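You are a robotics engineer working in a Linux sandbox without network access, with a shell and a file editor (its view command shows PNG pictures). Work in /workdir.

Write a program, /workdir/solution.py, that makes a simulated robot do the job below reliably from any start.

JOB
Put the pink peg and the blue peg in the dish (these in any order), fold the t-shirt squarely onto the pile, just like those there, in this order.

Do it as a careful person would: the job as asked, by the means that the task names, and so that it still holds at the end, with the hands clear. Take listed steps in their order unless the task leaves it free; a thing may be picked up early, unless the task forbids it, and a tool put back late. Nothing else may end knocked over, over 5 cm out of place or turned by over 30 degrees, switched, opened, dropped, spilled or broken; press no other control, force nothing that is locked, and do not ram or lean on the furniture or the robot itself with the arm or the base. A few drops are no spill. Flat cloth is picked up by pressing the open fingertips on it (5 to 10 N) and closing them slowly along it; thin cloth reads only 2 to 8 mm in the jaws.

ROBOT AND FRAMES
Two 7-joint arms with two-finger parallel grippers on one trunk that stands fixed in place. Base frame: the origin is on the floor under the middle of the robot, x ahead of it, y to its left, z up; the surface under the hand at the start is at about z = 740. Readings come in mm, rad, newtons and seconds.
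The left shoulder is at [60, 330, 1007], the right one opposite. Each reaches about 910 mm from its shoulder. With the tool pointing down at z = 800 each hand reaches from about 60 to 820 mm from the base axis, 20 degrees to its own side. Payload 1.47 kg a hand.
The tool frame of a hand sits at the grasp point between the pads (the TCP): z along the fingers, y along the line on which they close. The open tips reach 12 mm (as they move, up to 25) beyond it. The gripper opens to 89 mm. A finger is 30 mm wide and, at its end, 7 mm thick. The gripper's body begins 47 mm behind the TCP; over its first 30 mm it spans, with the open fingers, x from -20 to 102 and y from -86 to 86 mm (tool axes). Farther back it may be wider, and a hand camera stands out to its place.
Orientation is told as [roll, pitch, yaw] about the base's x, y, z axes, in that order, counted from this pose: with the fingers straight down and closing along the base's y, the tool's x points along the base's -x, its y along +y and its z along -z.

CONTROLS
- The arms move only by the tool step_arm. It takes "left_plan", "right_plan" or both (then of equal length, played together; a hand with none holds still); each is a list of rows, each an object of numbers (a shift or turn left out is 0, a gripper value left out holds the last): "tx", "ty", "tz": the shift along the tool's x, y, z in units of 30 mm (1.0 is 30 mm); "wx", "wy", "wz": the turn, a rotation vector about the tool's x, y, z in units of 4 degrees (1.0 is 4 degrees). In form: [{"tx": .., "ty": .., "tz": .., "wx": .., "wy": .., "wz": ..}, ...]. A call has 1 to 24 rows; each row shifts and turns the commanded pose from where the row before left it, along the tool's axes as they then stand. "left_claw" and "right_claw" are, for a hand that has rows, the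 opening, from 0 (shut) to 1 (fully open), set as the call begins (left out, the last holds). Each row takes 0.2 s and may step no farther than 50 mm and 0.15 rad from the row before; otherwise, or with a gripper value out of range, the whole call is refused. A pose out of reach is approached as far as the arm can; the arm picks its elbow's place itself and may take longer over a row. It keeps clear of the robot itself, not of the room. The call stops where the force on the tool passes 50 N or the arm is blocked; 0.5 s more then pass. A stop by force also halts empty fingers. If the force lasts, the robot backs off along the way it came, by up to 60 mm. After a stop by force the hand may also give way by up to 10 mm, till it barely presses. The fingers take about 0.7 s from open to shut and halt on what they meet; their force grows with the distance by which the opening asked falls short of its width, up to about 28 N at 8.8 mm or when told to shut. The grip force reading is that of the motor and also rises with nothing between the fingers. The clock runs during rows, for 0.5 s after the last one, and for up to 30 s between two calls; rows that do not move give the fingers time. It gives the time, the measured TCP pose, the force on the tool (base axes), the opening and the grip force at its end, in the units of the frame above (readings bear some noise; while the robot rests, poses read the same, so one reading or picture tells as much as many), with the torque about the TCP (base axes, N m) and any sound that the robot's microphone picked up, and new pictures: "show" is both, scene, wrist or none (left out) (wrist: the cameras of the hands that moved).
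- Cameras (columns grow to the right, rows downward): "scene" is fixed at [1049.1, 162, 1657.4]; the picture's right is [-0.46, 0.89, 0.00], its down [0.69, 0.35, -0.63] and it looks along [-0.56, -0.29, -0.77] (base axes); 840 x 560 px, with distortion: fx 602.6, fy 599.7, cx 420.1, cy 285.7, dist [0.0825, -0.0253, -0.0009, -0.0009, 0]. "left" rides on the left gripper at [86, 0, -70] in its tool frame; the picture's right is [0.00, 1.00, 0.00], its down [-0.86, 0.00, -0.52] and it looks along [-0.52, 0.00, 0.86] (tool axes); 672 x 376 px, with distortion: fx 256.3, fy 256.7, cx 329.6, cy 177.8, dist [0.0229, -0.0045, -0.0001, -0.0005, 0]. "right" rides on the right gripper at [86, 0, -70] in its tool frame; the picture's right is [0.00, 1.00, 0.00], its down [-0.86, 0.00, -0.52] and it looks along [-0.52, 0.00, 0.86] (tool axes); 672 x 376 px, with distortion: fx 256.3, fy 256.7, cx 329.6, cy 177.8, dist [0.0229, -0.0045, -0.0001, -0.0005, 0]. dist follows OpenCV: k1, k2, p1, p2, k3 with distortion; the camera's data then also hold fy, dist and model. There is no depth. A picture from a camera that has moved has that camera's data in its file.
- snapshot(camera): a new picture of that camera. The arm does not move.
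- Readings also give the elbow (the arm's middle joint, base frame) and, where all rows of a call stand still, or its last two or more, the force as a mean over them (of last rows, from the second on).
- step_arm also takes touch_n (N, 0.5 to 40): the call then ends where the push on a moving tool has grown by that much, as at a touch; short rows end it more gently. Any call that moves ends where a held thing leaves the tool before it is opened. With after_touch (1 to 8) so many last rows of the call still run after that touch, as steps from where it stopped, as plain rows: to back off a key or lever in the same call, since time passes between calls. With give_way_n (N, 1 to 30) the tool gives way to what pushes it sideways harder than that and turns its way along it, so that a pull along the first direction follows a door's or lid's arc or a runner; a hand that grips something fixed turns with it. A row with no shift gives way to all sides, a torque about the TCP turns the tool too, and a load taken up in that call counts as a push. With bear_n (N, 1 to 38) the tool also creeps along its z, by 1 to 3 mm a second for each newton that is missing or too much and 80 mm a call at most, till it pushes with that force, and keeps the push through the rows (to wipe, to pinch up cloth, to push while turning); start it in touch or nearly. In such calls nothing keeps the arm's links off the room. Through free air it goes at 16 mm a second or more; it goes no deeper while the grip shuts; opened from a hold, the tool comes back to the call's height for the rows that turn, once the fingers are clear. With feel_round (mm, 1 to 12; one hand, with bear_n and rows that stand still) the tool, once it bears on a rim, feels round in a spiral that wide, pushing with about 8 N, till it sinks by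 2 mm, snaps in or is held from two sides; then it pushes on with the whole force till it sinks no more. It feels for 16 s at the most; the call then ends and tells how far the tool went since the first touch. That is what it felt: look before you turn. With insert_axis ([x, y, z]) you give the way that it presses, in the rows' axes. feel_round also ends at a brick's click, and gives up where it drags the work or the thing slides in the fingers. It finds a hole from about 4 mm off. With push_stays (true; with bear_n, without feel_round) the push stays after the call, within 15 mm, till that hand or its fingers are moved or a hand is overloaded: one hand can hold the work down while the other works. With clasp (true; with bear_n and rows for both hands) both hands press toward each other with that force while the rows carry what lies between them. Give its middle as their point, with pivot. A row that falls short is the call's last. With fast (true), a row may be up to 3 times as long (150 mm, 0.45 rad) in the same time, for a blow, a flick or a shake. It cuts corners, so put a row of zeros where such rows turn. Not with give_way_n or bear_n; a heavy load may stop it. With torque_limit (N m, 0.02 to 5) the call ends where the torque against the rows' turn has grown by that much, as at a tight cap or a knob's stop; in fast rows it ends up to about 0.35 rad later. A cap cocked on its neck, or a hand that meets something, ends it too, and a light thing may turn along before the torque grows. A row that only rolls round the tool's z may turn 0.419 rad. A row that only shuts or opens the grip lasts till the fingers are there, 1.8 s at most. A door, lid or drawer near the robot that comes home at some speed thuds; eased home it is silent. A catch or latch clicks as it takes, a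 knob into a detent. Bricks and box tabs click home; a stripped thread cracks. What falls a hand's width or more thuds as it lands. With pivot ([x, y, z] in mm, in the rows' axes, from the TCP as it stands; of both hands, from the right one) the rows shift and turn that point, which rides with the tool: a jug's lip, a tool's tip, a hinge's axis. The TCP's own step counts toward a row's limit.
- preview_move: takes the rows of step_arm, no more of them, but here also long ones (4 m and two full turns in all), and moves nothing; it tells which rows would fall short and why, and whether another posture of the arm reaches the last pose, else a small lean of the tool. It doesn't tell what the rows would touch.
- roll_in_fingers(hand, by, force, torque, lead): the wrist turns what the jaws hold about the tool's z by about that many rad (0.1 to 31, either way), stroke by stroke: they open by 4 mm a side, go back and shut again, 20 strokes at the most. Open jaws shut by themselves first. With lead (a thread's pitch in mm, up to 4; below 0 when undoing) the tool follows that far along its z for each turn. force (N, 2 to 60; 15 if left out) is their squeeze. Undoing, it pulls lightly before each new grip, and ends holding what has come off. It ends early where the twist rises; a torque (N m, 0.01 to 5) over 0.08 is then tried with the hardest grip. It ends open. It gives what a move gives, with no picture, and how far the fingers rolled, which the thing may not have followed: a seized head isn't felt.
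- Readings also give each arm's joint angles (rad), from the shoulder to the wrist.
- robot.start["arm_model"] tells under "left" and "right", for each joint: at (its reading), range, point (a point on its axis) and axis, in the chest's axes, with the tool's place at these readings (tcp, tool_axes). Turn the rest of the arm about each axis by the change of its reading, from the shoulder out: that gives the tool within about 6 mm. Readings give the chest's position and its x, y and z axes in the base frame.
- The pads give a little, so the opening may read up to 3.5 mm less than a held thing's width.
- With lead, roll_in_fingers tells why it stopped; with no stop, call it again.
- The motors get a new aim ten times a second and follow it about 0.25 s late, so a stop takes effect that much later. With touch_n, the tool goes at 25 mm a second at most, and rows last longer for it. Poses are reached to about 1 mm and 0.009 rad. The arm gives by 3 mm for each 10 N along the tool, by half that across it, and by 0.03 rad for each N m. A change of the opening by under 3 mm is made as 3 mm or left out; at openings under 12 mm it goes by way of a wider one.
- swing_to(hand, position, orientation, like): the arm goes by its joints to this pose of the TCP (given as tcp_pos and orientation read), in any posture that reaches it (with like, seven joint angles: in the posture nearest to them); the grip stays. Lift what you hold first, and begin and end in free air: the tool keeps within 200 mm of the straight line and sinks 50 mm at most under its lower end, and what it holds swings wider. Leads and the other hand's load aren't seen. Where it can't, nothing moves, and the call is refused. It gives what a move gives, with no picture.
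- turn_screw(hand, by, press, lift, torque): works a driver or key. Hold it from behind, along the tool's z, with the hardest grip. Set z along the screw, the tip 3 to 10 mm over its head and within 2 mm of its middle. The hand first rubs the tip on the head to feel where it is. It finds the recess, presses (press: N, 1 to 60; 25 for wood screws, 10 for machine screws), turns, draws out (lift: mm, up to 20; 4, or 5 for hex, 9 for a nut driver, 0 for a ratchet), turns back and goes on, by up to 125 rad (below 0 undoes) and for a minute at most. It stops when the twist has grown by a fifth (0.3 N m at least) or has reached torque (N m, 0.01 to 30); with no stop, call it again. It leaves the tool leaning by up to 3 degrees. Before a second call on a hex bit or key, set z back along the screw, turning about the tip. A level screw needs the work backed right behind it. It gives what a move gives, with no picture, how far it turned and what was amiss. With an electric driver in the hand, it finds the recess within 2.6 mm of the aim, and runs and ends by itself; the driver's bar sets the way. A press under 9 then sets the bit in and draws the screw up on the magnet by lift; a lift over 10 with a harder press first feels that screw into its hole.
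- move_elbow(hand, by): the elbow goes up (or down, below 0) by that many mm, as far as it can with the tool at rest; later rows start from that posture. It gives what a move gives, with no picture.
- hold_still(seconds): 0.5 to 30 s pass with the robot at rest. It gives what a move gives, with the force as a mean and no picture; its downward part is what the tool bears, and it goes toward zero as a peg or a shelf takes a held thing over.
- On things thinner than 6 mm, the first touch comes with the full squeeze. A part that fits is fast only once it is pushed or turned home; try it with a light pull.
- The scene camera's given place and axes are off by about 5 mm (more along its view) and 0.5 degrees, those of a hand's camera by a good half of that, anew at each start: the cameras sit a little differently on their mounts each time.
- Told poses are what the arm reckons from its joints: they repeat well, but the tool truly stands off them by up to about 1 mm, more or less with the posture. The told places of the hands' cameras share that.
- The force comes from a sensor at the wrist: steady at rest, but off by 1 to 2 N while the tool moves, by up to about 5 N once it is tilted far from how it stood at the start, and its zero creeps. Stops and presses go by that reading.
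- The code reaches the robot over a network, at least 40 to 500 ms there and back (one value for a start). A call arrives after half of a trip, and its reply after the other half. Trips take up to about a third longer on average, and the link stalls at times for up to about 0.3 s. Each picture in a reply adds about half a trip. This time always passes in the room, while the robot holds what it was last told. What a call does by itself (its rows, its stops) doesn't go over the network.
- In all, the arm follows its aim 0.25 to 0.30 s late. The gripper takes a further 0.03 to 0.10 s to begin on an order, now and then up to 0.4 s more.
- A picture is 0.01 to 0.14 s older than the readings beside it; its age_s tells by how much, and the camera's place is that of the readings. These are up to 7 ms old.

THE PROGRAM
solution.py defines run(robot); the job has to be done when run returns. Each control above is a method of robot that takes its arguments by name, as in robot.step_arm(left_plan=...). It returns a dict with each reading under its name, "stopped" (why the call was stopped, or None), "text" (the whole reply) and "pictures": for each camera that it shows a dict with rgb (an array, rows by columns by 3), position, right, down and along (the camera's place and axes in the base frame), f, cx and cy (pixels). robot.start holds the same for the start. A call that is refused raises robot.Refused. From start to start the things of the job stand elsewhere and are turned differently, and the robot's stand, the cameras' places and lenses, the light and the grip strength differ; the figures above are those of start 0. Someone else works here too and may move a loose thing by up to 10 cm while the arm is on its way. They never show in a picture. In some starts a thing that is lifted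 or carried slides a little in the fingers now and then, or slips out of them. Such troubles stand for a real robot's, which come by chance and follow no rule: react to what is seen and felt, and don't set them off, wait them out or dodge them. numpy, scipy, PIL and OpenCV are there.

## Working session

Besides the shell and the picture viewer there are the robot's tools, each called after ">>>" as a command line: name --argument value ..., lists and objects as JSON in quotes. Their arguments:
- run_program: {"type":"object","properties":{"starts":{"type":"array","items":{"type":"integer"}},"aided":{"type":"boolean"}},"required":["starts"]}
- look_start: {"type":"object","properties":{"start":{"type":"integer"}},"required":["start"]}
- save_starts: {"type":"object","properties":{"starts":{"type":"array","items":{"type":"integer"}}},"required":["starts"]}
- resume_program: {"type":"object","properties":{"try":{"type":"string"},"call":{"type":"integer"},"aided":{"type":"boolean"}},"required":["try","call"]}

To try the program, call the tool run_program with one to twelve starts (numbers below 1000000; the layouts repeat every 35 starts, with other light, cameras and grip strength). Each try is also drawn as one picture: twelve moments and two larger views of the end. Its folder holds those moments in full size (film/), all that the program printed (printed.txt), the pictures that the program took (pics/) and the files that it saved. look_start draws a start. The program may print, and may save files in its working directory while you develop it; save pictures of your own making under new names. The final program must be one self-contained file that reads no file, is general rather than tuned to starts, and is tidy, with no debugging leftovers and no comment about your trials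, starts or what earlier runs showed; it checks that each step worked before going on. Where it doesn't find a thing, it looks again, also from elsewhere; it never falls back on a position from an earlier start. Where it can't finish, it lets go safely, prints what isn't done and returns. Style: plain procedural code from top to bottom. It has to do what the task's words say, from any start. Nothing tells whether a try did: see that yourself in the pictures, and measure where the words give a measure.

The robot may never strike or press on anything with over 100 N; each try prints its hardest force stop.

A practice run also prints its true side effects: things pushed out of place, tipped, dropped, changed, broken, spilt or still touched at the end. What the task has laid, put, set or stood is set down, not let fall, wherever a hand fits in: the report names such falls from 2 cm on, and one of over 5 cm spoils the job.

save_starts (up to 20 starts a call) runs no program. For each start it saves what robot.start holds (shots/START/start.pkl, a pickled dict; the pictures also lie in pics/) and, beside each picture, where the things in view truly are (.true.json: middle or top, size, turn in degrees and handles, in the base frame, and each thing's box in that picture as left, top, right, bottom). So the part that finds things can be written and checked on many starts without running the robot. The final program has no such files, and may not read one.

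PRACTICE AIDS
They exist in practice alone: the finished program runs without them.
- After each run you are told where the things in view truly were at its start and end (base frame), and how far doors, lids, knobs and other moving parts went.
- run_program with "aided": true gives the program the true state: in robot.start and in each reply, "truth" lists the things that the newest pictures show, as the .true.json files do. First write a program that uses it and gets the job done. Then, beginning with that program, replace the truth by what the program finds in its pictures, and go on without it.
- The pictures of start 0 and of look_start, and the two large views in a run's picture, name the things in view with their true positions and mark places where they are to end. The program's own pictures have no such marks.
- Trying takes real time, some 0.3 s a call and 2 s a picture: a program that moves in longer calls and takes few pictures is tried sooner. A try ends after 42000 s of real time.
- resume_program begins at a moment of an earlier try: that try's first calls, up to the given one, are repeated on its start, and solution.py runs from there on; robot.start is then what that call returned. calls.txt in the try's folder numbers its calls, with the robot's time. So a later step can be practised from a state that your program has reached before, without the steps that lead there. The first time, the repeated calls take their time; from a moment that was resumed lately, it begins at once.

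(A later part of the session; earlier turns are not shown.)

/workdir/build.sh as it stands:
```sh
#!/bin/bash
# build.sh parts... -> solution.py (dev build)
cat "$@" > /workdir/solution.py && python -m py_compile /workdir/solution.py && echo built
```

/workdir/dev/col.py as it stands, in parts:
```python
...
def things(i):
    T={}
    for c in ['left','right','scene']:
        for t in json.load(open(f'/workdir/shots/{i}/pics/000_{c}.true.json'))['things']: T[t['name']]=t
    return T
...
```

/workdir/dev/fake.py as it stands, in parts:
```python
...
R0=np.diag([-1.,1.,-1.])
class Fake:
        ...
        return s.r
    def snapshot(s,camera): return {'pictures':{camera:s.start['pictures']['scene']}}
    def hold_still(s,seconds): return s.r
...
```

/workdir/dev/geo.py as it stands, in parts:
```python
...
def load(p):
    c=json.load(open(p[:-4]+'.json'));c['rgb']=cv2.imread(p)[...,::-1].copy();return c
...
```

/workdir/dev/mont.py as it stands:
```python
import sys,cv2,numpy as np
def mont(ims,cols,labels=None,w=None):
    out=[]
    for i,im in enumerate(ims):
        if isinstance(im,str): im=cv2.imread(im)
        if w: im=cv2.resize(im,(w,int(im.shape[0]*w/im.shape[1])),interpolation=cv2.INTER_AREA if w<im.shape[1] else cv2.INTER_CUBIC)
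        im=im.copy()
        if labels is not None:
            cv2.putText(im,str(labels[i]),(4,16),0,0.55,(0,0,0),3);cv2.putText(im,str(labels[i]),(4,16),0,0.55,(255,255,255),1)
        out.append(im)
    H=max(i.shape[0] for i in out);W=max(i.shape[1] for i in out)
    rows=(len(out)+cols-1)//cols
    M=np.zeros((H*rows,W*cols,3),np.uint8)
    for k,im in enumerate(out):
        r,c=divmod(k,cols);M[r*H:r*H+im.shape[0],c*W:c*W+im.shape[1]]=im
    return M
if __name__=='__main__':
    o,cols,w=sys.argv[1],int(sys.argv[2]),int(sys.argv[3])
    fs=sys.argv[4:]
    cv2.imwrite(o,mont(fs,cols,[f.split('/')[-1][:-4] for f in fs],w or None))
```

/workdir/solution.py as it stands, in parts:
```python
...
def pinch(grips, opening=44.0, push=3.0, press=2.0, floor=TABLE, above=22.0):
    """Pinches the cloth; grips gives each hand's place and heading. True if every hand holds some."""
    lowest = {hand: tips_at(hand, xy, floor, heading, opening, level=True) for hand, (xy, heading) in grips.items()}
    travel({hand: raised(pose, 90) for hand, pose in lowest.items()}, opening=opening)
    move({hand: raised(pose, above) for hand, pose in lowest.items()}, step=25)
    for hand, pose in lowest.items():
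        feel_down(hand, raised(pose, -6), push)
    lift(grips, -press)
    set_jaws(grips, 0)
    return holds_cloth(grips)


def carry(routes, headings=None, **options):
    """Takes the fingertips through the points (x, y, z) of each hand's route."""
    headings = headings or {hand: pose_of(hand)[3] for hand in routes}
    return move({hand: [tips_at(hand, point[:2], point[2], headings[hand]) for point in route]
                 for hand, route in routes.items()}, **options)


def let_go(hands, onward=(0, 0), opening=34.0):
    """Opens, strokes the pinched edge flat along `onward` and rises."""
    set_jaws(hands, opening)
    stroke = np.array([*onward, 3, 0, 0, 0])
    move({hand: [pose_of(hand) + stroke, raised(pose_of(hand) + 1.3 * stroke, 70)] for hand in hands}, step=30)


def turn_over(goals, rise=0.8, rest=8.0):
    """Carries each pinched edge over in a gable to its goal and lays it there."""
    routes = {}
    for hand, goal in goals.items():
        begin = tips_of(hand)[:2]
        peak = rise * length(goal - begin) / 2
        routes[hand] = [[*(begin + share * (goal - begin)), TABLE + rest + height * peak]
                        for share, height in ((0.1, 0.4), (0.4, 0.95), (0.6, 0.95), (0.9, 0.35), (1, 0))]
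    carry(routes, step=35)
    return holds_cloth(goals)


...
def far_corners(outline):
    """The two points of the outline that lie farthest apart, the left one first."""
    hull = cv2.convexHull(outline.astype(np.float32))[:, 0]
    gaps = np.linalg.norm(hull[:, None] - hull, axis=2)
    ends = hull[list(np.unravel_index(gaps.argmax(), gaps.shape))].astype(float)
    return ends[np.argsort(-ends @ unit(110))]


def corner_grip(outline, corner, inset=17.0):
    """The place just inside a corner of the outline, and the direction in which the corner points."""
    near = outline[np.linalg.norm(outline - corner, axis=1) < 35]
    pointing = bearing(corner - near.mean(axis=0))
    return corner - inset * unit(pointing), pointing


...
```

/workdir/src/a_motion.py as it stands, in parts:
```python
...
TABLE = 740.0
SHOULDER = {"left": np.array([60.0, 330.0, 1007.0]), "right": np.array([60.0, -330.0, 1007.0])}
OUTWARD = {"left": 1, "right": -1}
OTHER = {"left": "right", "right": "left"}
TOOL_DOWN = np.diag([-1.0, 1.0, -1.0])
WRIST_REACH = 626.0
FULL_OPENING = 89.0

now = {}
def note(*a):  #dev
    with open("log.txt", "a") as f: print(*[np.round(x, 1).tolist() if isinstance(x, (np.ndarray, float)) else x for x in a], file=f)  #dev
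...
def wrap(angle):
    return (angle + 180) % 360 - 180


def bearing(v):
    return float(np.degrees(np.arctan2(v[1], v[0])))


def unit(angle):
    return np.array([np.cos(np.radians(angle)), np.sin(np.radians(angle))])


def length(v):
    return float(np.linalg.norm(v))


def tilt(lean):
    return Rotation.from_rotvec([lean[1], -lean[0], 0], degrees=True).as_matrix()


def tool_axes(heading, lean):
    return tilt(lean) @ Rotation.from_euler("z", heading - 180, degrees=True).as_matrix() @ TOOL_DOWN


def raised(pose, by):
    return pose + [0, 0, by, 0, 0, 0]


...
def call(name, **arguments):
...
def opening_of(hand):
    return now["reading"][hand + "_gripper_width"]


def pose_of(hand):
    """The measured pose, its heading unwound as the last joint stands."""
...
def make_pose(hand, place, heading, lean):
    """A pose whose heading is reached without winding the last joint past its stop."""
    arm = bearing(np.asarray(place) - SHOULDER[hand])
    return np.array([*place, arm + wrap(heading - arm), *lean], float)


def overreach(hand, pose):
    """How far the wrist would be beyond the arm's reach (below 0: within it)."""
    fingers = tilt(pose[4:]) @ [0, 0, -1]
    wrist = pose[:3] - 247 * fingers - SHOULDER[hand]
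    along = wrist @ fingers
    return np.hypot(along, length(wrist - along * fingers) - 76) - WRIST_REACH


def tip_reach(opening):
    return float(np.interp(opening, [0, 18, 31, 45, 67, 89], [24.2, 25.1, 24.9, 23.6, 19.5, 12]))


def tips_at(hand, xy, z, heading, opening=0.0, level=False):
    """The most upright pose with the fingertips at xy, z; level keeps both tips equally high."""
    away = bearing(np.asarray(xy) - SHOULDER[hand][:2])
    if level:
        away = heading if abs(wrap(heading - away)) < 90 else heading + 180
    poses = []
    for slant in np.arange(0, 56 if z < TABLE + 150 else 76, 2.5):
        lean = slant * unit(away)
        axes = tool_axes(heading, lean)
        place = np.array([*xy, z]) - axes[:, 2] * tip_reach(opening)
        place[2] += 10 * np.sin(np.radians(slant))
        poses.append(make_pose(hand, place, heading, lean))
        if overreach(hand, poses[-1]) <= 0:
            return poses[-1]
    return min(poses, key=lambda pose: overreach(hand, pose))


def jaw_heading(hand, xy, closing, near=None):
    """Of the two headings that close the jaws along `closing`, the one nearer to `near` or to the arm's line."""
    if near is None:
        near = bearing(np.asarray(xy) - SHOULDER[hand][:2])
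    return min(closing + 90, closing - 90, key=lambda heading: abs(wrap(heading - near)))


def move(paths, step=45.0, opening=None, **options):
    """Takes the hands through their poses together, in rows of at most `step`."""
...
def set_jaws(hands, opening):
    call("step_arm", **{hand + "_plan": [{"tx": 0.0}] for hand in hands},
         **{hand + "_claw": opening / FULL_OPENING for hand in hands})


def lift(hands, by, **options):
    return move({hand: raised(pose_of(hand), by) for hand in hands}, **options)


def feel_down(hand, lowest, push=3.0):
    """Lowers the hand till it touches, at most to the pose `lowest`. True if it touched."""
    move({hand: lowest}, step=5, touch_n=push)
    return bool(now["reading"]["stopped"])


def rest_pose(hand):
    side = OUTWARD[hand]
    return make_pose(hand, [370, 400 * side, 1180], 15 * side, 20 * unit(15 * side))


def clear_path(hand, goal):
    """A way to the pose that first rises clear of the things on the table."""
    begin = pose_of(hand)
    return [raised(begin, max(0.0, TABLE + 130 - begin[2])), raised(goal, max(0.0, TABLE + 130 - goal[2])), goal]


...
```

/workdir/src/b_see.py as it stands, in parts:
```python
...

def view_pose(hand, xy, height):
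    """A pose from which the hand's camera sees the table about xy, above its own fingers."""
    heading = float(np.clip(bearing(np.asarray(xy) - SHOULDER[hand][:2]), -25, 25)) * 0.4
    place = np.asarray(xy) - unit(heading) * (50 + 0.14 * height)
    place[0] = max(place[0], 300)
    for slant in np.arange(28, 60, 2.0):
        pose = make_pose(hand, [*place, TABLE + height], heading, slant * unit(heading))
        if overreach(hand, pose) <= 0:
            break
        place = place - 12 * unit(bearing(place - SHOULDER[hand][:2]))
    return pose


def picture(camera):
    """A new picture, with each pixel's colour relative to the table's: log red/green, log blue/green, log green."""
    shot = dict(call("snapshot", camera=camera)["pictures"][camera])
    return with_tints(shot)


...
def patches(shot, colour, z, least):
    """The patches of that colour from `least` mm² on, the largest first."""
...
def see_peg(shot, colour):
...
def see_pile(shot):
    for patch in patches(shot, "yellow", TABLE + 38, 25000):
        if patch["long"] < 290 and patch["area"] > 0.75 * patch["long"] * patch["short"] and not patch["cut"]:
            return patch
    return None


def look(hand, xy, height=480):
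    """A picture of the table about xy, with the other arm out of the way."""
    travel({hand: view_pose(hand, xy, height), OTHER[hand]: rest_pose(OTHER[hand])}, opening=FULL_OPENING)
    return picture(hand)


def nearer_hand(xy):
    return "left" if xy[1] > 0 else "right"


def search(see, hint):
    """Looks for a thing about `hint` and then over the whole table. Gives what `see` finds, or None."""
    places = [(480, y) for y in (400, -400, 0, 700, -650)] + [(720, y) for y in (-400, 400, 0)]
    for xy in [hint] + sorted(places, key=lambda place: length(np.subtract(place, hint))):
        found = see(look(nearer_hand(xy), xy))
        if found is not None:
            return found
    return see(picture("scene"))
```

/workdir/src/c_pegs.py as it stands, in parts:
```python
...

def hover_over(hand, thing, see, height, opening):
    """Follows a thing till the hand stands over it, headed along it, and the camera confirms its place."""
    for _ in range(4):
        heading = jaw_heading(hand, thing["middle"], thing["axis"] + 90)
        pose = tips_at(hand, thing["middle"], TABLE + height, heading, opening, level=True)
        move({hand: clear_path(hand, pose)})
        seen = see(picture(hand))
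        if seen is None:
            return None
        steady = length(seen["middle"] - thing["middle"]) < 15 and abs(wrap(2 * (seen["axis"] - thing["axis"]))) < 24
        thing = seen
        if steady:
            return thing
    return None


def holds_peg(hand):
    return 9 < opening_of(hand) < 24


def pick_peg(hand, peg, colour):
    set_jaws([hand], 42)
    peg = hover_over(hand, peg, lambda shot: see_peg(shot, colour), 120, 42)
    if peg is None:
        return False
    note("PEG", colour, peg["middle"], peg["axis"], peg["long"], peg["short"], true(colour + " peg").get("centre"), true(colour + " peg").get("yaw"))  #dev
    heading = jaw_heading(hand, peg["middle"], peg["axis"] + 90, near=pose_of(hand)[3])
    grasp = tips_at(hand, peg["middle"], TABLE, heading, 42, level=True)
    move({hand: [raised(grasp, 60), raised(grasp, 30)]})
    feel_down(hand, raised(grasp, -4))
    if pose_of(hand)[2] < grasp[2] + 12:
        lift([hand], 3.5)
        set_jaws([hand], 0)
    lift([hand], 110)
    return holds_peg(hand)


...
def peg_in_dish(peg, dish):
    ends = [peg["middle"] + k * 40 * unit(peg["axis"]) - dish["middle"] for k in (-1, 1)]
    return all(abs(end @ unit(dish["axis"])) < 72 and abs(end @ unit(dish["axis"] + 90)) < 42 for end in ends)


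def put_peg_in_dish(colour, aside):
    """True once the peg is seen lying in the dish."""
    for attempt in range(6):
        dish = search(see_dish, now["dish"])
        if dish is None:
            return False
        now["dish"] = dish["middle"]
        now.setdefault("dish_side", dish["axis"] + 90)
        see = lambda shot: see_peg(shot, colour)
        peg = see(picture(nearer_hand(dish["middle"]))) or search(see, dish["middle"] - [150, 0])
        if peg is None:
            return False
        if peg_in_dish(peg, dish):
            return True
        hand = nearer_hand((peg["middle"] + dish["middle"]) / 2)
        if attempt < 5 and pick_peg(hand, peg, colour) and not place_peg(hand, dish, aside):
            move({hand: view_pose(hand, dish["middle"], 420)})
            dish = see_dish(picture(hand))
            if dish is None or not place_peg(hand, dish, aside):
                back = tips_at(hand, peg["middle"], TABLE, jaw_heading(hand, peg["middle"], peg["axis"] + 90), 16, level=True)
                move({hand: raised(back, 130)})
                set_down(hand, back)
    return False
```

View /workdir/viz/a.jpg

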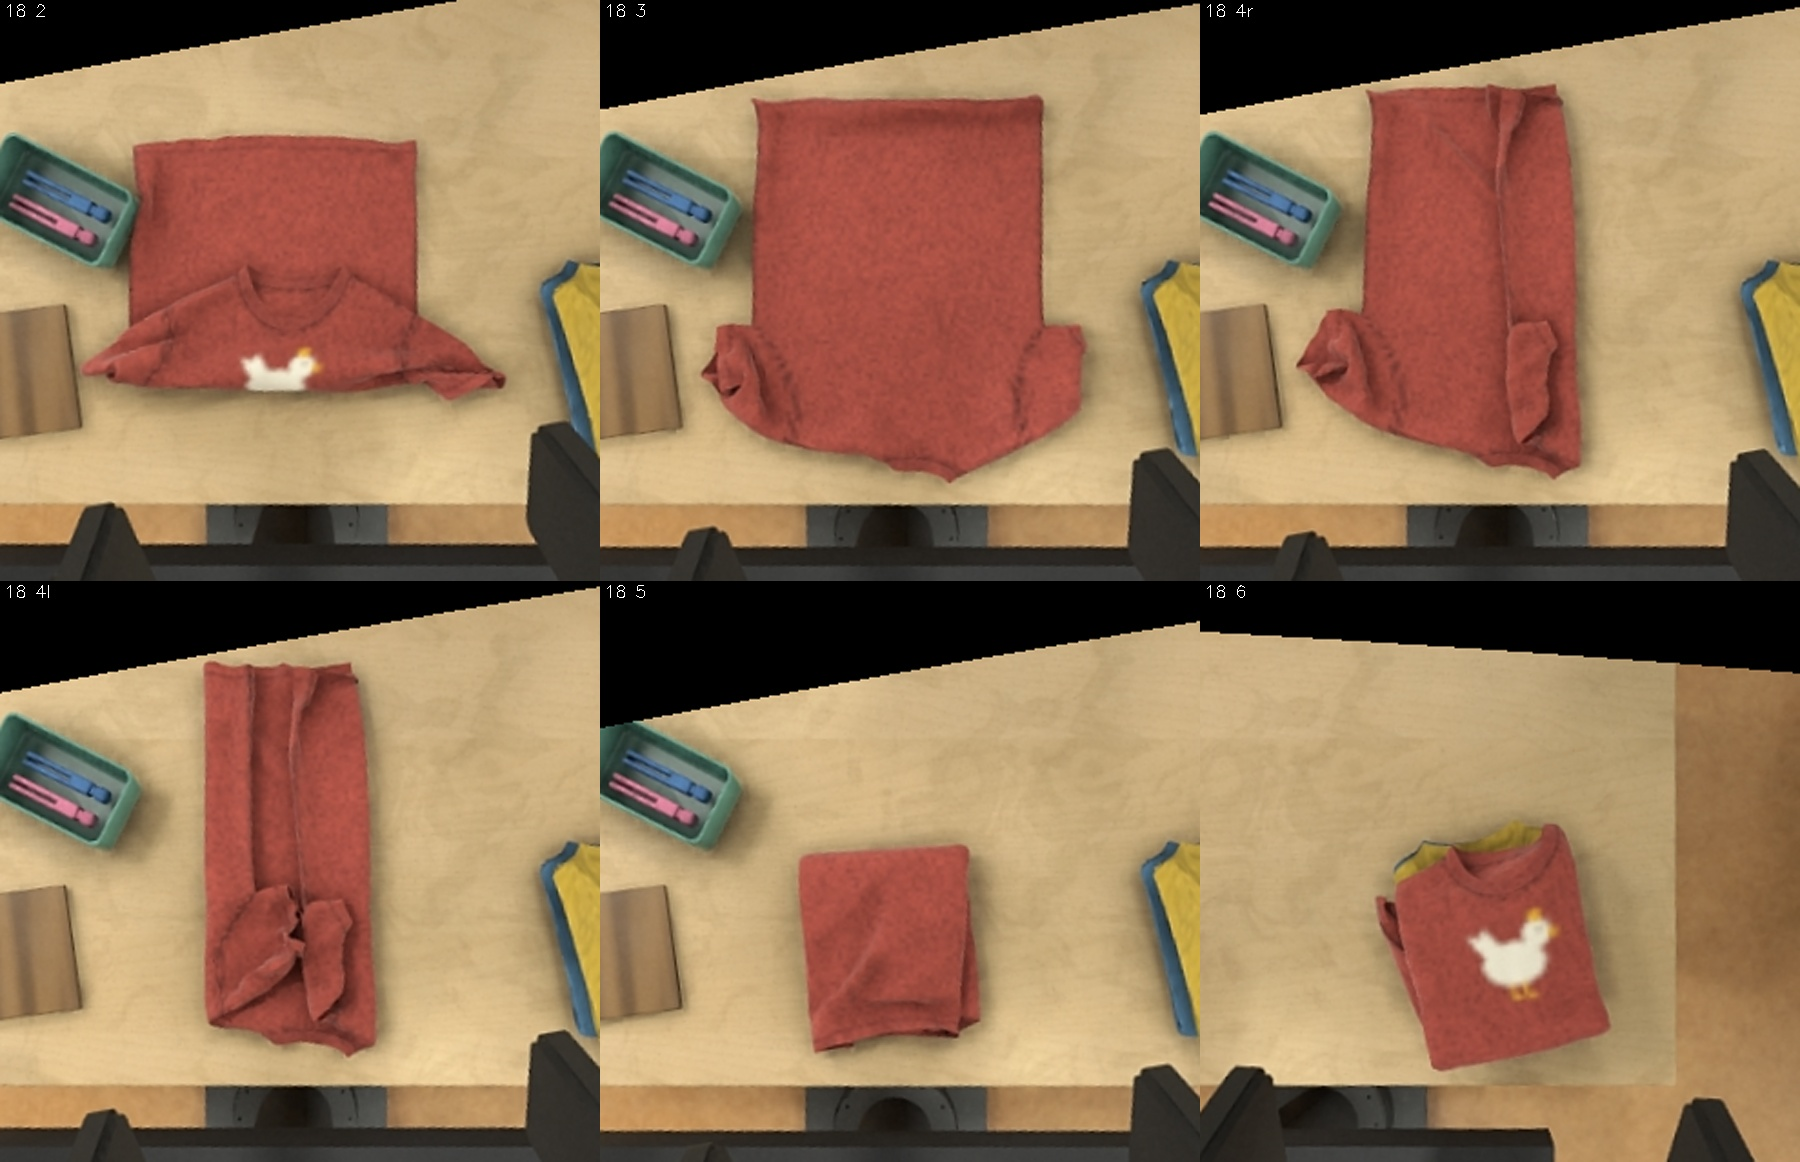

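```bash
cd /workdir; python - <<'EOF'
import re
s=open('src/a_motion.py').read()
a=s.index('def overreach'); b=s.index('def tip_reach')
s=s[:a]+'''def wrist_of(hand, pose):
    """The wrist's distance out from the shoulder and its height over it."""
    fingers = tilt(pose[4:]) @ [0, 0, -1]
    flange = pose[:3] - 247 * fingers - SHOULDER[hand]
    aside = flange - (flange @ fingers) * fingers
    wrist = flange - 76 * aside / length(aside)
    return length(wrist[:2]), wrist[2]


def overreach(hand, pose):
    """How far the wrist would be beyond the arm's reach (below 0: within it)."""
    return np.hypot(*wrist_of(hand, pose)) - WRIST_REACH


def cramp(hand, pose):
    """How much too close the wrist would come to the shoulder's axis (below 0: far enough)."""
    out, up = wrist_of(hand, pose)
    return 165 + 0.3 * max(0.0, up) - out


def plain_posture(hand, pose):
    """Joint angles for the pose with the elbow straight above the arm's line."""
    out, up = wrist_of(hand, pose)
    span = min(np.hypot(out, up), UPPER_ARM + FOREARM - 1)
    arm = bearing(pose[:3] - SHOULDER[hand])
    shoulder = np.arctan2(out, up) - 0.177 - np.arccos((UPPER_ARM ** 2 + span ** 2 - FOREARM ** 2) / (2 * UPPER_ARM * span))
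    elbow = 3.542 - np.arccos((UPPER_ARM ** 2 + FOREARM ** 2 - span ** 2) / (2 * UPPER_ARM * FOREARM))
    wrist = np.pi - shoulder - elbow - np.radians(pose[4:] @ unit(arm))
    side = OUTWARD[hand]
    return [float(q) for q in (-side * np.radians(arm), shoulder, 0, elbow, 0, wrist, side * np.radians(pose[3] - arm))]


'''+s[b:]
s=s.replace('WRIST_REACH = 626.0','UPPER_ARM, FOREARM = 297.7, 351.2\nWRIST_REACH = 628.0')
a=s.index('def tips_at'); b=s.index('def jaw_heading')
s=s[:a]+'''def tips_at(hand, xy, z, heading, opening=0.0, level=False):
    """The most upright pose with the fingertips at xy, z; level keeps both tips equally high."""
    away = bearing(np.asarray(xy) - SHOULDER[hand][:2])
    if level:
        away = heading if abs(wrap(heading - away)) < 90 else heading + 180

    def leaning(slant):
        lean = slant * unit(away)
        place = np.array([*xy, z]) - tool_axes(heading, lean)[:, 2] * tip_reach(opening)
        return make_pose(hand, place + [0, 0, 10 * np.sin(np.radians(abs(slant)))], heading, lean)

    if cramp(hand, leaning(0)) > 0:
        fault, slants = cramp, np.arange(0, -36, -2.5)
    else:
        fault, slants = overreach, np.arange(0, 56 if z < TABLE + 150 else 76, 2.5)
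    return min(map(leaning, slants), key=lambda pose: max(0.0, fault(hand, pose)))


'''+s[b:]
a=s.index('def rest_pose')
s=s[:a]+'''def swing(hand, goal):
    """Takes an empty hand clear of the table and on to the pose, the arm ending in its plain posture."""
    if length(pose_of(hand) - goal) < 8:
        return True
    if pose_of(hand)[2] < CLEAR - 10:
        lift([hand], CLEAR - pose_of(hand)[2])
    orientation = Rotation.from_matrix(tool_axes(goal[3], goal[4:]) @ TOOL_DOWN).as_euler("xyz")
    try:
        call("swing_to", hand=hand, position=goal[:3].tolist(), orientation=orientation.tolist(),
             like=plain_posture(hand, goal))
    except now["robot"].Refused as refusal:
        note("REFUSED", hand, goal, str(refusal)[:200])  #dev
        return move({hand: goal})
    note("   ", hand, np.round(pose_of(hand)), now["reading"][hand + "_joint angles"], np.array(plain_posture(hand, goal)))  #dev
    return length(pose_of(hand)[:3] - goal[:3]) < 15


def approach(hand, pose):
    """Brings an empty hand to stand above the pose."""
    return swing(hand, raised(pose, max(0.0, CLEAR - pose[2])))


def park(hand):
    side = OUTWARD[hand]
    swing(hand, make_pose(hand, [400, 680 * side, 1020], 45 * side, [0, 0]))


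'''
s=s.replace('FULL_OPENING = 89.0','FULL_OPENING = 89.0\nCLEAR = TABLE + 140')
open('src/a_motion.py','w').write(s)

s=open('src/b_see.py').read()
a=s.index('def view_pose'); b=s.index('def picture')
s=s[:a]+'''def view_pose(hand, xy, height):
    """A pose from which the hand's camera looks straight down on xy, or as nearly so as the arm reaches."""
    place = np.array([max(xy[0] - 65, 290), xy[1]])
    for slant in np.arange(31, 56, 1.0):
        pose = make_pose(hand, [*place, TABLE + height], 0, [slant, 0])
        if overreach(hand, pose) <= 0:
            break
        place = place - 12 * unit(bearing(place - SHOULDER[hand][:2]))
    return pose


'''+s[b:]
a=s.index('def look('); b=s.index('def nearer_hand')
s=s[:a]+'''def look(xy, height=480):
    """A picture of the table about xy, with the other arm out of the way."""
    hand = nearer_hand(xy)
    park(OTHER[hand])
    swing(hand, view_pose(hand, xy, height))
    if opening_of(hand) < FULL_OPENING - 5:
        set_jaws([hand], FULL_OPENING)
    return picture(hand)


'''+s[b:]
s=s.replace('see(look(nearer_hand(xy), xy))','see(look(xy))')
open('src/b_see.py','w').write(s)

s=open('src/c_pegs.py').read()
s=s.replace('''        move({hand: clear_path(hand, pose)})
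''','''        if holds_peg(hand) or length(pose_of(hand) - pose) < 60:
            move({hand: pose})
        else:
            swing(hand, pose)
''')
s=s.replace('''    set_jaws([hand], 42)
    peg = hover_over(hand, peg, lambda shot: see_peg(shot, colour), 120, 42)''','''    park(OTHER[hand])
    set_jaws([hand], PEG_OPENING)
    peg = hover_over(hand, peg, lambda shot: see_peg(shot, colour), 120, PEG_OPENING)''')
s=s.replace('heading, 42, level','heading, PEG_OPENING, level')
s=s.replace('''    if pose_of(hand)[2] < grasp[2] + 12:
        lift([hand], 3.5)
''','''    height = pose_of(hand)[2] - grasp[2]
    if height < 17:
        lift([hand], 2.5 if height < 10 else 0.5)
''')
s=s.replace('def hover_over','PEG_OPENING = 35.0\n\n\ndef hover_over',1)
s=s.replace('''        if peg_in_dish(peg, dish):''','''        now["mat"].setdefault(colour, peg["middle"])
        if peg_in_dish(peg, dish):''')
open('src/c_pegs.py','w').write(s)
EOF
cat > src/d_cloth.py <<'EOF'
# ---------------------------------------------------------------- handling cloth

BOTH = ("left", "right")


def tips_of(hand):
    pose = pose_of(hand)
    return pose[:3] + tool_axes(pose[3], pose[4:])[:, 2] * tip_reach(opening_of(hand))


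def holds_cloth(hands):
    return all(opening_of(hand) > 0.8 for hand in hands)


def pinch(grips, opening=44.0, floor=TABLE, thick=15.0):
    """Pinches the cloth; grips gives each hand's place and heading. True if every hand holds some."""
    lowest = {hand: tips_at(hand, xy, floor, heading, opening, level=True) for hand, (xy, heading) in grips.items()}
    for hand in BOTH:
        if hand not in grips:
            park(hand)
    for hand in sorted(grips, key=lambda hand: -pose_of(hand)[2]):
        approach(hand, lowest[hand])
    move({hand: [raised(pose, 60), raised(pose, thick)] for hand, pose in lowest.items()}, step=35, opening=opening)
    for hand, pose in lowest.items():
        feel_down(hand, raised(pose, -6))
    lift(grips, -2)
    set_jaws(grips, 0)
    return holds_cloth(grips)


def carry(routes, headings=None, **options):
    """Takes the fingertips through the points (x, y, z) of each hand's route."""
    headings = headings or {hand: pose_of(hand)[3] for hand in routes}
    return move({hand: [tips_at(hand, point[:2], point[2], headings[hand]) for point in route]
                 for hand, route in routes.items()}, **options)


def let_go(hands, onward=(0, 0), opening=34.0):
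    """Opens, strokes the pinched edge flat along `onward` and rises."""
    set_jaws(hands, opening)
    stroke = np.array([*onward, 3, 0, 0, 0])
    move({hand: [pose_of(hand) + stroke, raised(pose_of(hand) + 1.3 * stroke, 40), raised(pose_of(hand) + 1.3 * stroke, 105)]
          for hand in hands}, step=35)


def turn_over(goals, rest=8.0):
    """Carries each pinched edge over in a gable to its goal and lays it there."""
    routes = {}
    for hand, goal in goals.items():
        begin = tips_of(hand)[:2]
        peak = 0.4 * length(goal - begin)
        routes[hand] = [[*(begin + share * (goal - begin)), TABLE + rest + height * peak]
                        for share, height in ((0.1, 0.4), (0.4, 0.95), (0.6, 0.95), (0.9, 0.35), (1, 0))]
    carry(routes, step=35)
    return holds_cloth(goals)


# ---------------------------------------------------------------- measuring the shirt

def place_in(frame, along, across):
    """A frame is an origin and an angle; `along` runs from the collar toward the hem, `across` to the left."""
    return frame[0] + along * unit(frame[1]) + across * unit(frame[1] + 90)


def seen_from(frame, points):
    return (np.asarray(points) - frame[0]) @ np.array([unit(frame[1]), unit(frame[1] + 90)]).T


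def side_routes(frame, stations):
    """Routes for both hands from stations (along, half their distance, height)."""
    return {hand: [[*place_in(frame, along, side * half), z] for along, half, z in stations]
            for hand, side in OUTWARD.items()}


def side_headings(frame):
    return {hand: frame[1] + 90 * side for hand, side in OUTWARD.items()}


def spans(points, axis, stations):
    """The outline's least and greatest coordinate on `axis` at each station of the other axis."""
    bands = [points[np.abs(points[:, 1 - axis] - station) < 3, axis] for station in stations]
    return np.array([(band.min(), band.max()) if len(band) else (0, 0) for band in bands])


def centred(frame, outline, first, last):
    """The frame moved onto the outline's middle line between two stations along it."""
    for _ in range(2):
        stations = np.linspace(first, last, 15)
        slope, offset = np.polyfit(stations, spans(seen_from(frame, outline), 1, stations).mean(axis=1), 1)
        frame = place_in(frame, 0, offset), frame[1] + np.degrees(np.arctan(slope))
    return frame


def outermost(outline, direction):
    return outline[np.argmax(outline @ unit(direction))]


def far_corners(outline):
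    """The two points of the outline that lie farthest apart, the left one first."""
    hull = cv2.convexHull(outline.astype(np.float32))[:, 0]
    gaps = np.linalg.norm(hull[:, None] - hull, axis=2)
    ends = hull[list(np.unravel_index(gaps.argmax(), gaps.shape))].astype(float)
    return ends[np.argsort(-ends @ unit(110))]


def corner_grip(outline, corner, inset=17.0):
    """The place just inside a corner of the outline, and the direction in which the corner points."""
    near = outline[np.linalg.norm(outline - corner, axis=1) < 35]
    pointing = bearing(corner - near.mean(axis=0))
    return corner - inset * unit(pointing), pointing


def see_shirt(shot, z=TABLE + 5):
    for patch in patches(shot, "red", z, 15000):
        if not patch["cut"]:
            return patch
    return None


def find_shirt(hint, tag=""):
    shirt = search(see_shirt, hint)
    dump(tag, hint)  #dev
    return shirt


def gap_to(box, points):
    """The distance of points from a box-shaped thing (below 0 inside it)."""
    beyond = np.abs(seen_from((box["middle"], box["axis"]), points)) - [box["long"] / 2, box["short"] / 2]
    return np.linalg.norm(np.maximum(beyond, 0), axis=-1) + np.minimum(beyond.max(axis=-1), 0)


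def choose_work_frame(pile, dish):
    """Where the flat shirt has most room between the other things while both hands reach its corners."""
    room = np.array([(along, side * across, need) for side in (1, -1) for along, across, need in
                     [(a, 160, 25) for a in range(-200, 201, 50)] + [(150, 160, 55), (200, 160, 65), (-105, 215, 55)]])
    origins = np.array([(x, y) for x in range(450, 600, 10) for y in range(-400, 600, 10)], float)
    mat = np.mean(list(now["mat"].values()) or [dish["middle"]], axis=0)
    choices = []
    for angle in range(-35, 36, 5):
        def spots(points):
            return origins[:, None] + np.asarray(points)[:, :2] @ [unit(angle), unit(angle + 90)]

        cost = 0.1 * angle ** 2 + 0.001 * origins[:, 1] ** 2 + 0.01 * (origins[:, 0] - 450) ** 2
        for gap in (gap_to(pile, spots(room)) - 15, gap_to(dish, spots(room))):
            cost += (np.maximum(room[:, 2] - gap, 0) ** 2).sum(axis=1)
        cost += 0.02 * (np.maximum(80 - np.linalg.norm(spots(room) - mat, axis=2), 0) ** 2).sum(axis=1)
        near_end = spots([(-215, 60), (-215, -60), (-185, 150), (-185, -150), (-110, 240), (-110, -240)])
        cost += (np.maximum(NEAR_LIMIT - near_end[..., 0], 0) ** 2).sum(axis=1)
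        for hand, side in OUTWARD.items():
            reach = np.linalg.norm(spots([(200, 160 * side), (205, 55 * side), (-105, -30 * side), (-240, 140 * side)])
                                   - SHOULDER[hand][:2], axis=2)
            cost += 0.3 * (np.maximum(reach - 760, 0) ** 2 + np.maximum(200 - reach, 0) ** 2).sum(axis=1)
        choices.append((cost.min(), origins[cost.argmin()], angle))
    note("FRAME", *min(choices, key=lambda choice: choice[0]))  #dev
    return min(choices, key=lambda choice: choice[0])[1:]


NEAR_LIMIT = 265.0
EOF
cat > src/z_dry.py <<'EOF'
def dump(*a): pass
def run(robot):
    now.update(robot=robot, reading=robot.start, dish=np.array([480.0, 400.0]), mat={})
    now.update(n=0, truth={t["name"]: t for t in robot.start.get("truth") or []})  #dev
    dish=search(see_dish,now['dish']); shot=picture('left')
    for c in ('pink','blue'):
        p=see_peg(shot,c)
        if p: now['mat'][c]=p['middle']
    pile=search(see_pile,(480,-400)); pile=see_pile(look(pile['middle'],380)) or pile
    F=choose_work_frame(pile,dish); hd=side_headings(F); Z=TABLE+125
    def visit(tag,grips):
        note('==',tag)
        for h in BOTH:
            if h not in grips: park(h)
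        for h in sorted(grips,key=lambda h:-pose_of(h)[2]): approach(h,tips_at(h,grips[h][0],Z,grips[h][1],40,level=True))
    def joints(): note('   J',now['reading']['left_joint angles'],now['reading']['right_joint angles'])
    look(F[0]); visit('sleeves',{'left':((580,-30),110),'right':((680,-350),-50)}); set_jaws(BOTH,0)
    carry(side_routes(F,[(150,185,TABLE+410),(150,225,TABLE+410),(290,225,TABLE+370),(240,225,TABLE+290),(0,225,Z),(-100,225,Z-60)]),hd); joints()
    look(F[0]); visit('hem',{h:(place_in(F,150,s*140),hd[h]) for h,s in OUTWARD.items()})
    carry(side_routes(F,[(40,140,TABLE+160),(-200,140,TABLE+450),(-235,140,TABLE+440),(-225,140,TABLE+390),(110,140,Z),(190,140,Z)]),hd); joints()
    look(F[0])
    for h,s in OUTWARD.items():
        visit('flip',{h:(place_in(F,190,s*150),F[1])}); carry({h:[[*place_in(F,190,s*12),Z]]})
        visit('flip',{h:(place_in(F,-105,s*215),F[1])}); carry({h:[[*place_in(F,-105,s*-30),Z-60]]})
    look(F[0]); visit('hemfold',{h:(place_in(F,200,s*58),hd[h]) for h,s in OUTWARD.items()})
    carry(side_routes(F,[(0,58,TABLE+170),(-185,58,Z-70)]),hd); joints()
    look(pile['middle'],380); visit('carry',{h:(place_in(F,0,s*62),hd[h]) for h,s in OUTWARD.items()})
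    a=wrap(2*pile['axis'])/2; P=(pile['middle']-114.5*unit(a),a)
    prof=[(250,62,1045),(245,62,977),(190,62,942),(65,62,835),(14,62,805)]
    for dy in range(0,250,10):
        Q=(P[0]+dy*unit(a+90),a)
        if max(overreach('left',tips_at('left',p[:2],p[2],a+90)) for p in side_routes(Q,prof)['left'])<=0: break
    note('DY',dy,pile['middle'],a)
    carry(side_routes(F,[(-80,62,1060)]),hd); carry(side_routes(Q,prof),side_headings(Q),step=35); joints()
    look(pile['middle'],380); visit('side',{'right':(place_in(P,115,-85),a)})
    visit('near',{'right':(place_in(P,10,0),a-90)})
EOF
./build.sh src/a_motion.py src/b_see.py src/c_pegs.py src/d_cloth.py src/z_dry.py
python - <<'EOF'
import sys;sys.path.insert(0,'/workdir');sys.path.insert(0,'/workdir/dev')
import os;os.chdir('/tmp')
import solution as S,numpy as np,pickle,cv2
from mont import mont
ims=[]
for i in range(35):
    d=pickle.load(open(f'/workdir/shots/{i}/start.pkl','rb'));got={}
    from col import things
    T=things(i);y=T['folded yellow t-shirt'];pile=dict(middle=np.array(y['centre'][:2]),axis=y['yaw']+90,long=220,short=182)
    if 'dish' in T: dish=dict(middle=np.array(T['dish']['centre'][:2]),axis=T['dish']['yaw'],long=150,short=90)
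    else: t=T['line dish'];dish=dict(middle=np.array(t['top'][:2]),axis=t['yaw'],long=150,short=90)
    S.now['mat']={c:np.array(T[c+' peg']['centre'][:2]) for c in('pink','blue')}
    F=S.choose_work_frame(pile,dish)
    im=np.full((220,400,3),255,'u1');P=lambda p:(int((900-p[1])/4),int((880-p[0])/4))
    def poly(f,pts,c): cv2.polylines(im,[np.array([P(S.place_in(f,a,b)) for a,b in pts])],True,c,1,cv2.LINE_AA)
    for t,c in((pile,(0,160,200)),(dish,(0,160,0))): poly((t['middle'],t['axis']),[(a*t['long']/2,b*t['short']/2) for a,b in((1,1),(1,-1),(-1,-1),(-1,1))],c)
    cv2.circle(im,P(np.mean(list(S.now['mat'].values()),0)),20,(50,80,120))
    h=[(212,160),(-60,160),(-45,190),(-105,243),(-185,150),(-212,58)];poly(F,h+[(a,-b) for a,b in h[::-1]],(0,0,255))
    for s in S.SHOULDER.values(): cv2.circle(im,P(s),12,0)
    cv2.putText(im,f"{i} {F[0].astype(int)} {F[1]}",(5,15),0,.5,0);ims.append(im)
cv2.imwrite('/workdir/viz/a.jpg',mont(ims,5,None,340))
EOF
```

```text
built
```

View /workdir/viz/a.jpg

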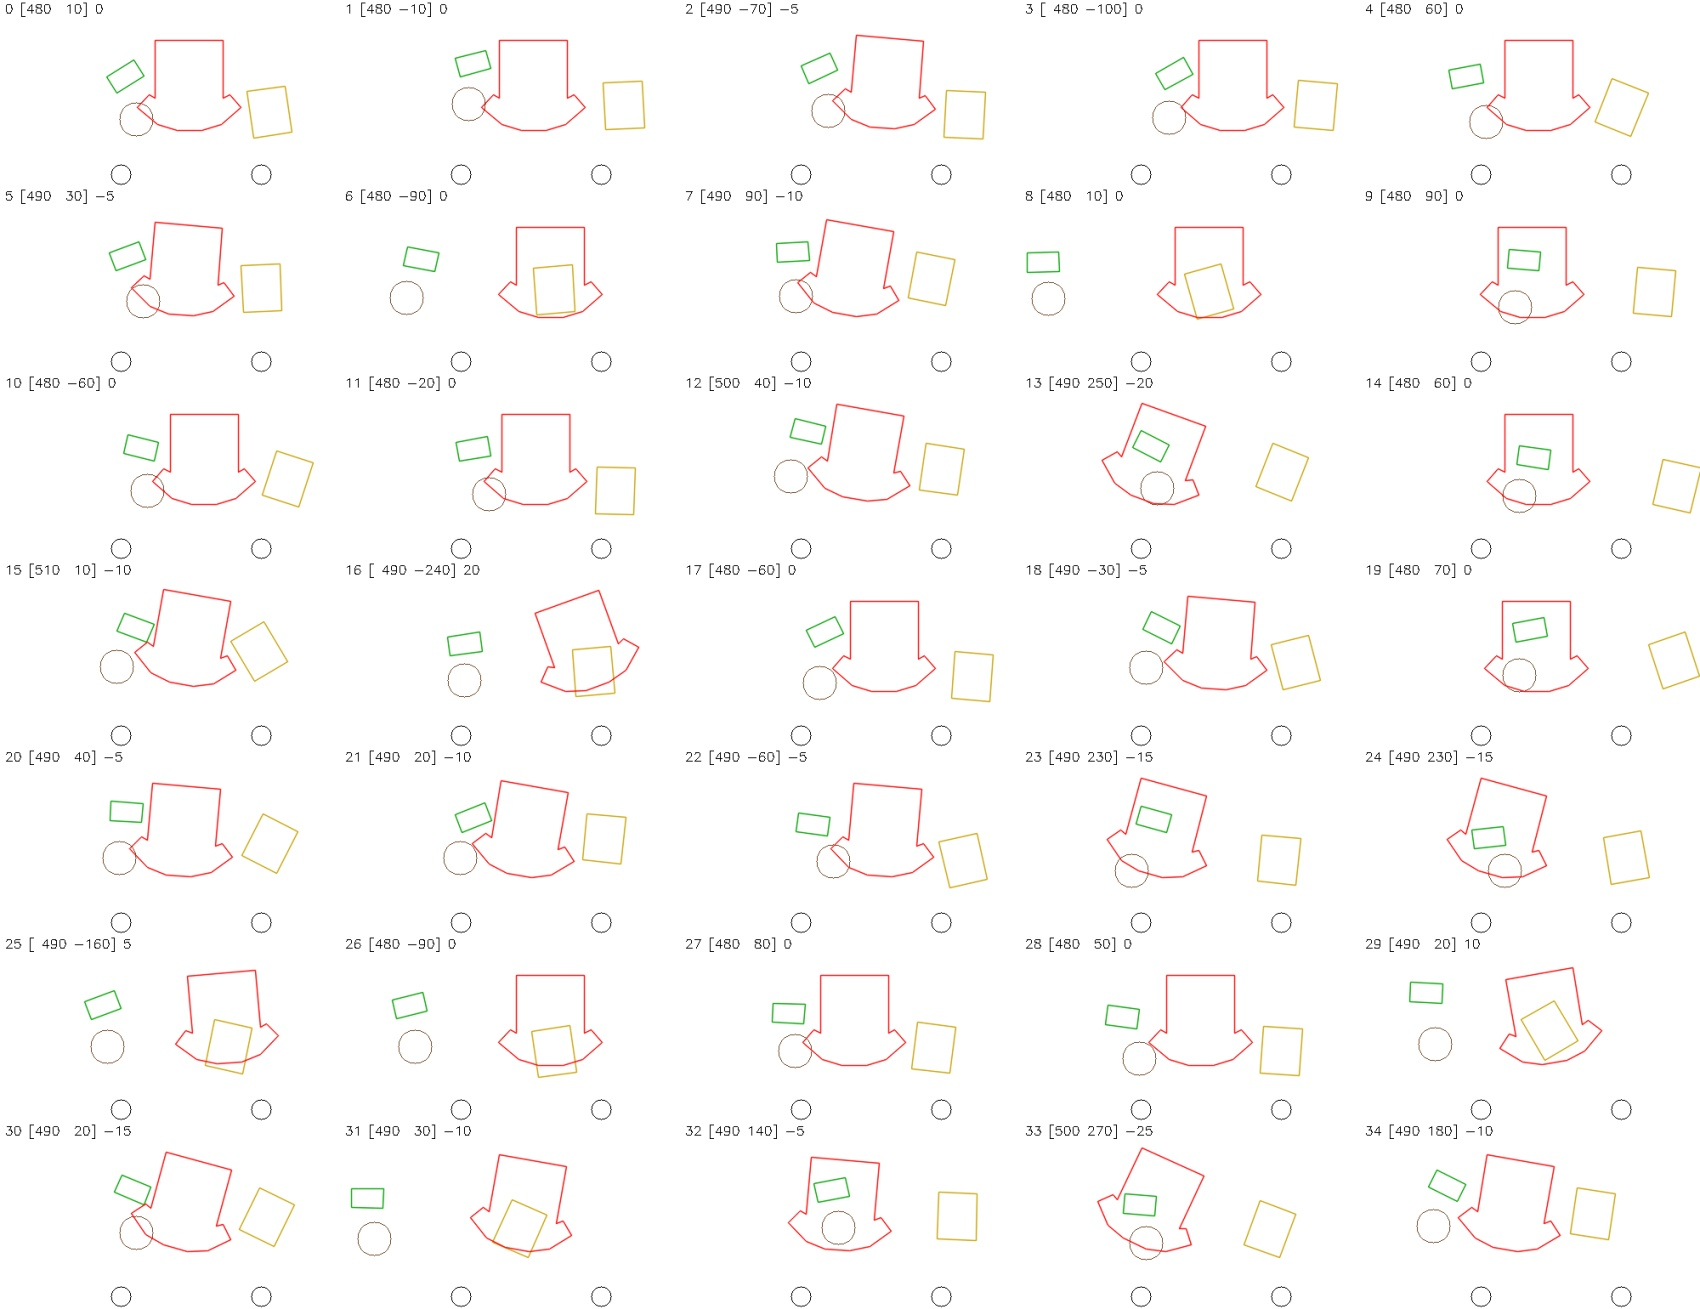

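```bash
cd /workdir; python - <<'EOF'
s=open('src/d_cloth.py').read()
s=s.replace("[(a, 160, 25) for a in range(-200, 201, 50)] + [(150, 160, 55), (200, 160, 65), (-105, 215, 55)]])",
"[(a, b, 25) for a in range(-200, 201, 50) for b in (30, 95, 160)]\n                     + [(150, 160, 55), (200, 160, 65), (-105, 215, 55)]])")
open('src/d_cloth.py','w').write(s)
EOF
./build.sh src/a_motion.py src/b_see.py src/c_pegs.py src/d_cloth.py src/z_dry.py
cat > dev/frames.py <<'EOF'
import sys;sys.path.insert(0,'/workdir');sys.path.insert(0,'/workdir/dev')
import os;os.chdir('/tmp')
import solution as S,numpy as np,pickle,cv2
from mont import mont
from col import things
ims=[]
for i in map(int,sys.argv[1:]):
    T=things(i);y=T['folded yellow t-shirt'];pile=dict(middle=np.array(y['centre'][:2]),axis=y['yaw']+90,long=220,short=182)
    if 'dish' in T: dish=dict(middle=np.array(T['dish']['centre'][:2]),axis=T['dish']['yaw'],long=150,short=90)
    else: t=T['line dish'];dish=dict(middle=np.array(t['top'][:2]),axis=t['yaw'],long=150,short=90)
    S.now['mat']={c:np.array(T[c+' peg']['centre'][:2]) for c in('pink','blue')}
    F=S.choose_work_frame(pile,dish)
    im=np.full((220,400,3),255,'u1');P=lambda p:(int((900-p[1])/4),int((880-p[0])/4))
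    def poly(f,pts,c): cv2.polylines(im,[np.array([P(S.place_in(f,a,b)) for a,b in pts])],True,c,1,cv2.LINE_AA)
    for t,c in((pile,(0,160,200)),(dish,(0,160,0))): poly((t['middle'],t['axis']),[(a*t['long']/2,b*t['short']/2) for a,b in((1,1),(1,-1),(-1,-1),(-1,1))],c)
    cv2.circle(im,P(np.mean(list(S.now['mat'].values()),0)),20,(50,80,120))
    h=[(212,160),(-60,160),(-45,190),(-105,243),(-185,150),(-212,58)];poly(F,h+[(a,-b) for a,b in h[::-1]],(0,0,255))
    for s in S.SHOULDER.values(): cv2.circle(im,P(s),12,0)
    cv2.putText(im,f"{i} {F[0].astype(int)} {F[1]}",(5,15),0,.5,0);ims.append(im)
cv2.imwrite('/workdir/viz/a.jpg',mont(ims,5,None,300))
EOF
python dev/frames.py 6 8 9 13 14 16 19 23 24 25 26 29 31 32 33
python - <<'EOF'
s=open('/workdir/dev/fake.py').read()
s=s.replace("    def snapshot(","""    def swing_to(s,hand,position,orientation,like):
        s.r=dict(s.r); s.p[hand]=np.array(position); s.R[hand]=Rot.from_euler('xyz',orientation).as_matrix()@R0
        s.r[hand+'_tcp_pos']=position; s.r[hand+'_orientation']=orientation; s.r[hand+'_joint angles']=like; s.r['stopped']=None
        assert np.isfinite(like).all(); return s.r
    def snapshot(""")
open('/workdir/dev/fake.py','w').write(s)
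EOF
python dev/fake.py 0 8 14
```

```text
built
0 ok 36.99999999999999
8 ok 63.699999999999996
14 ok 36.099999999999994
```

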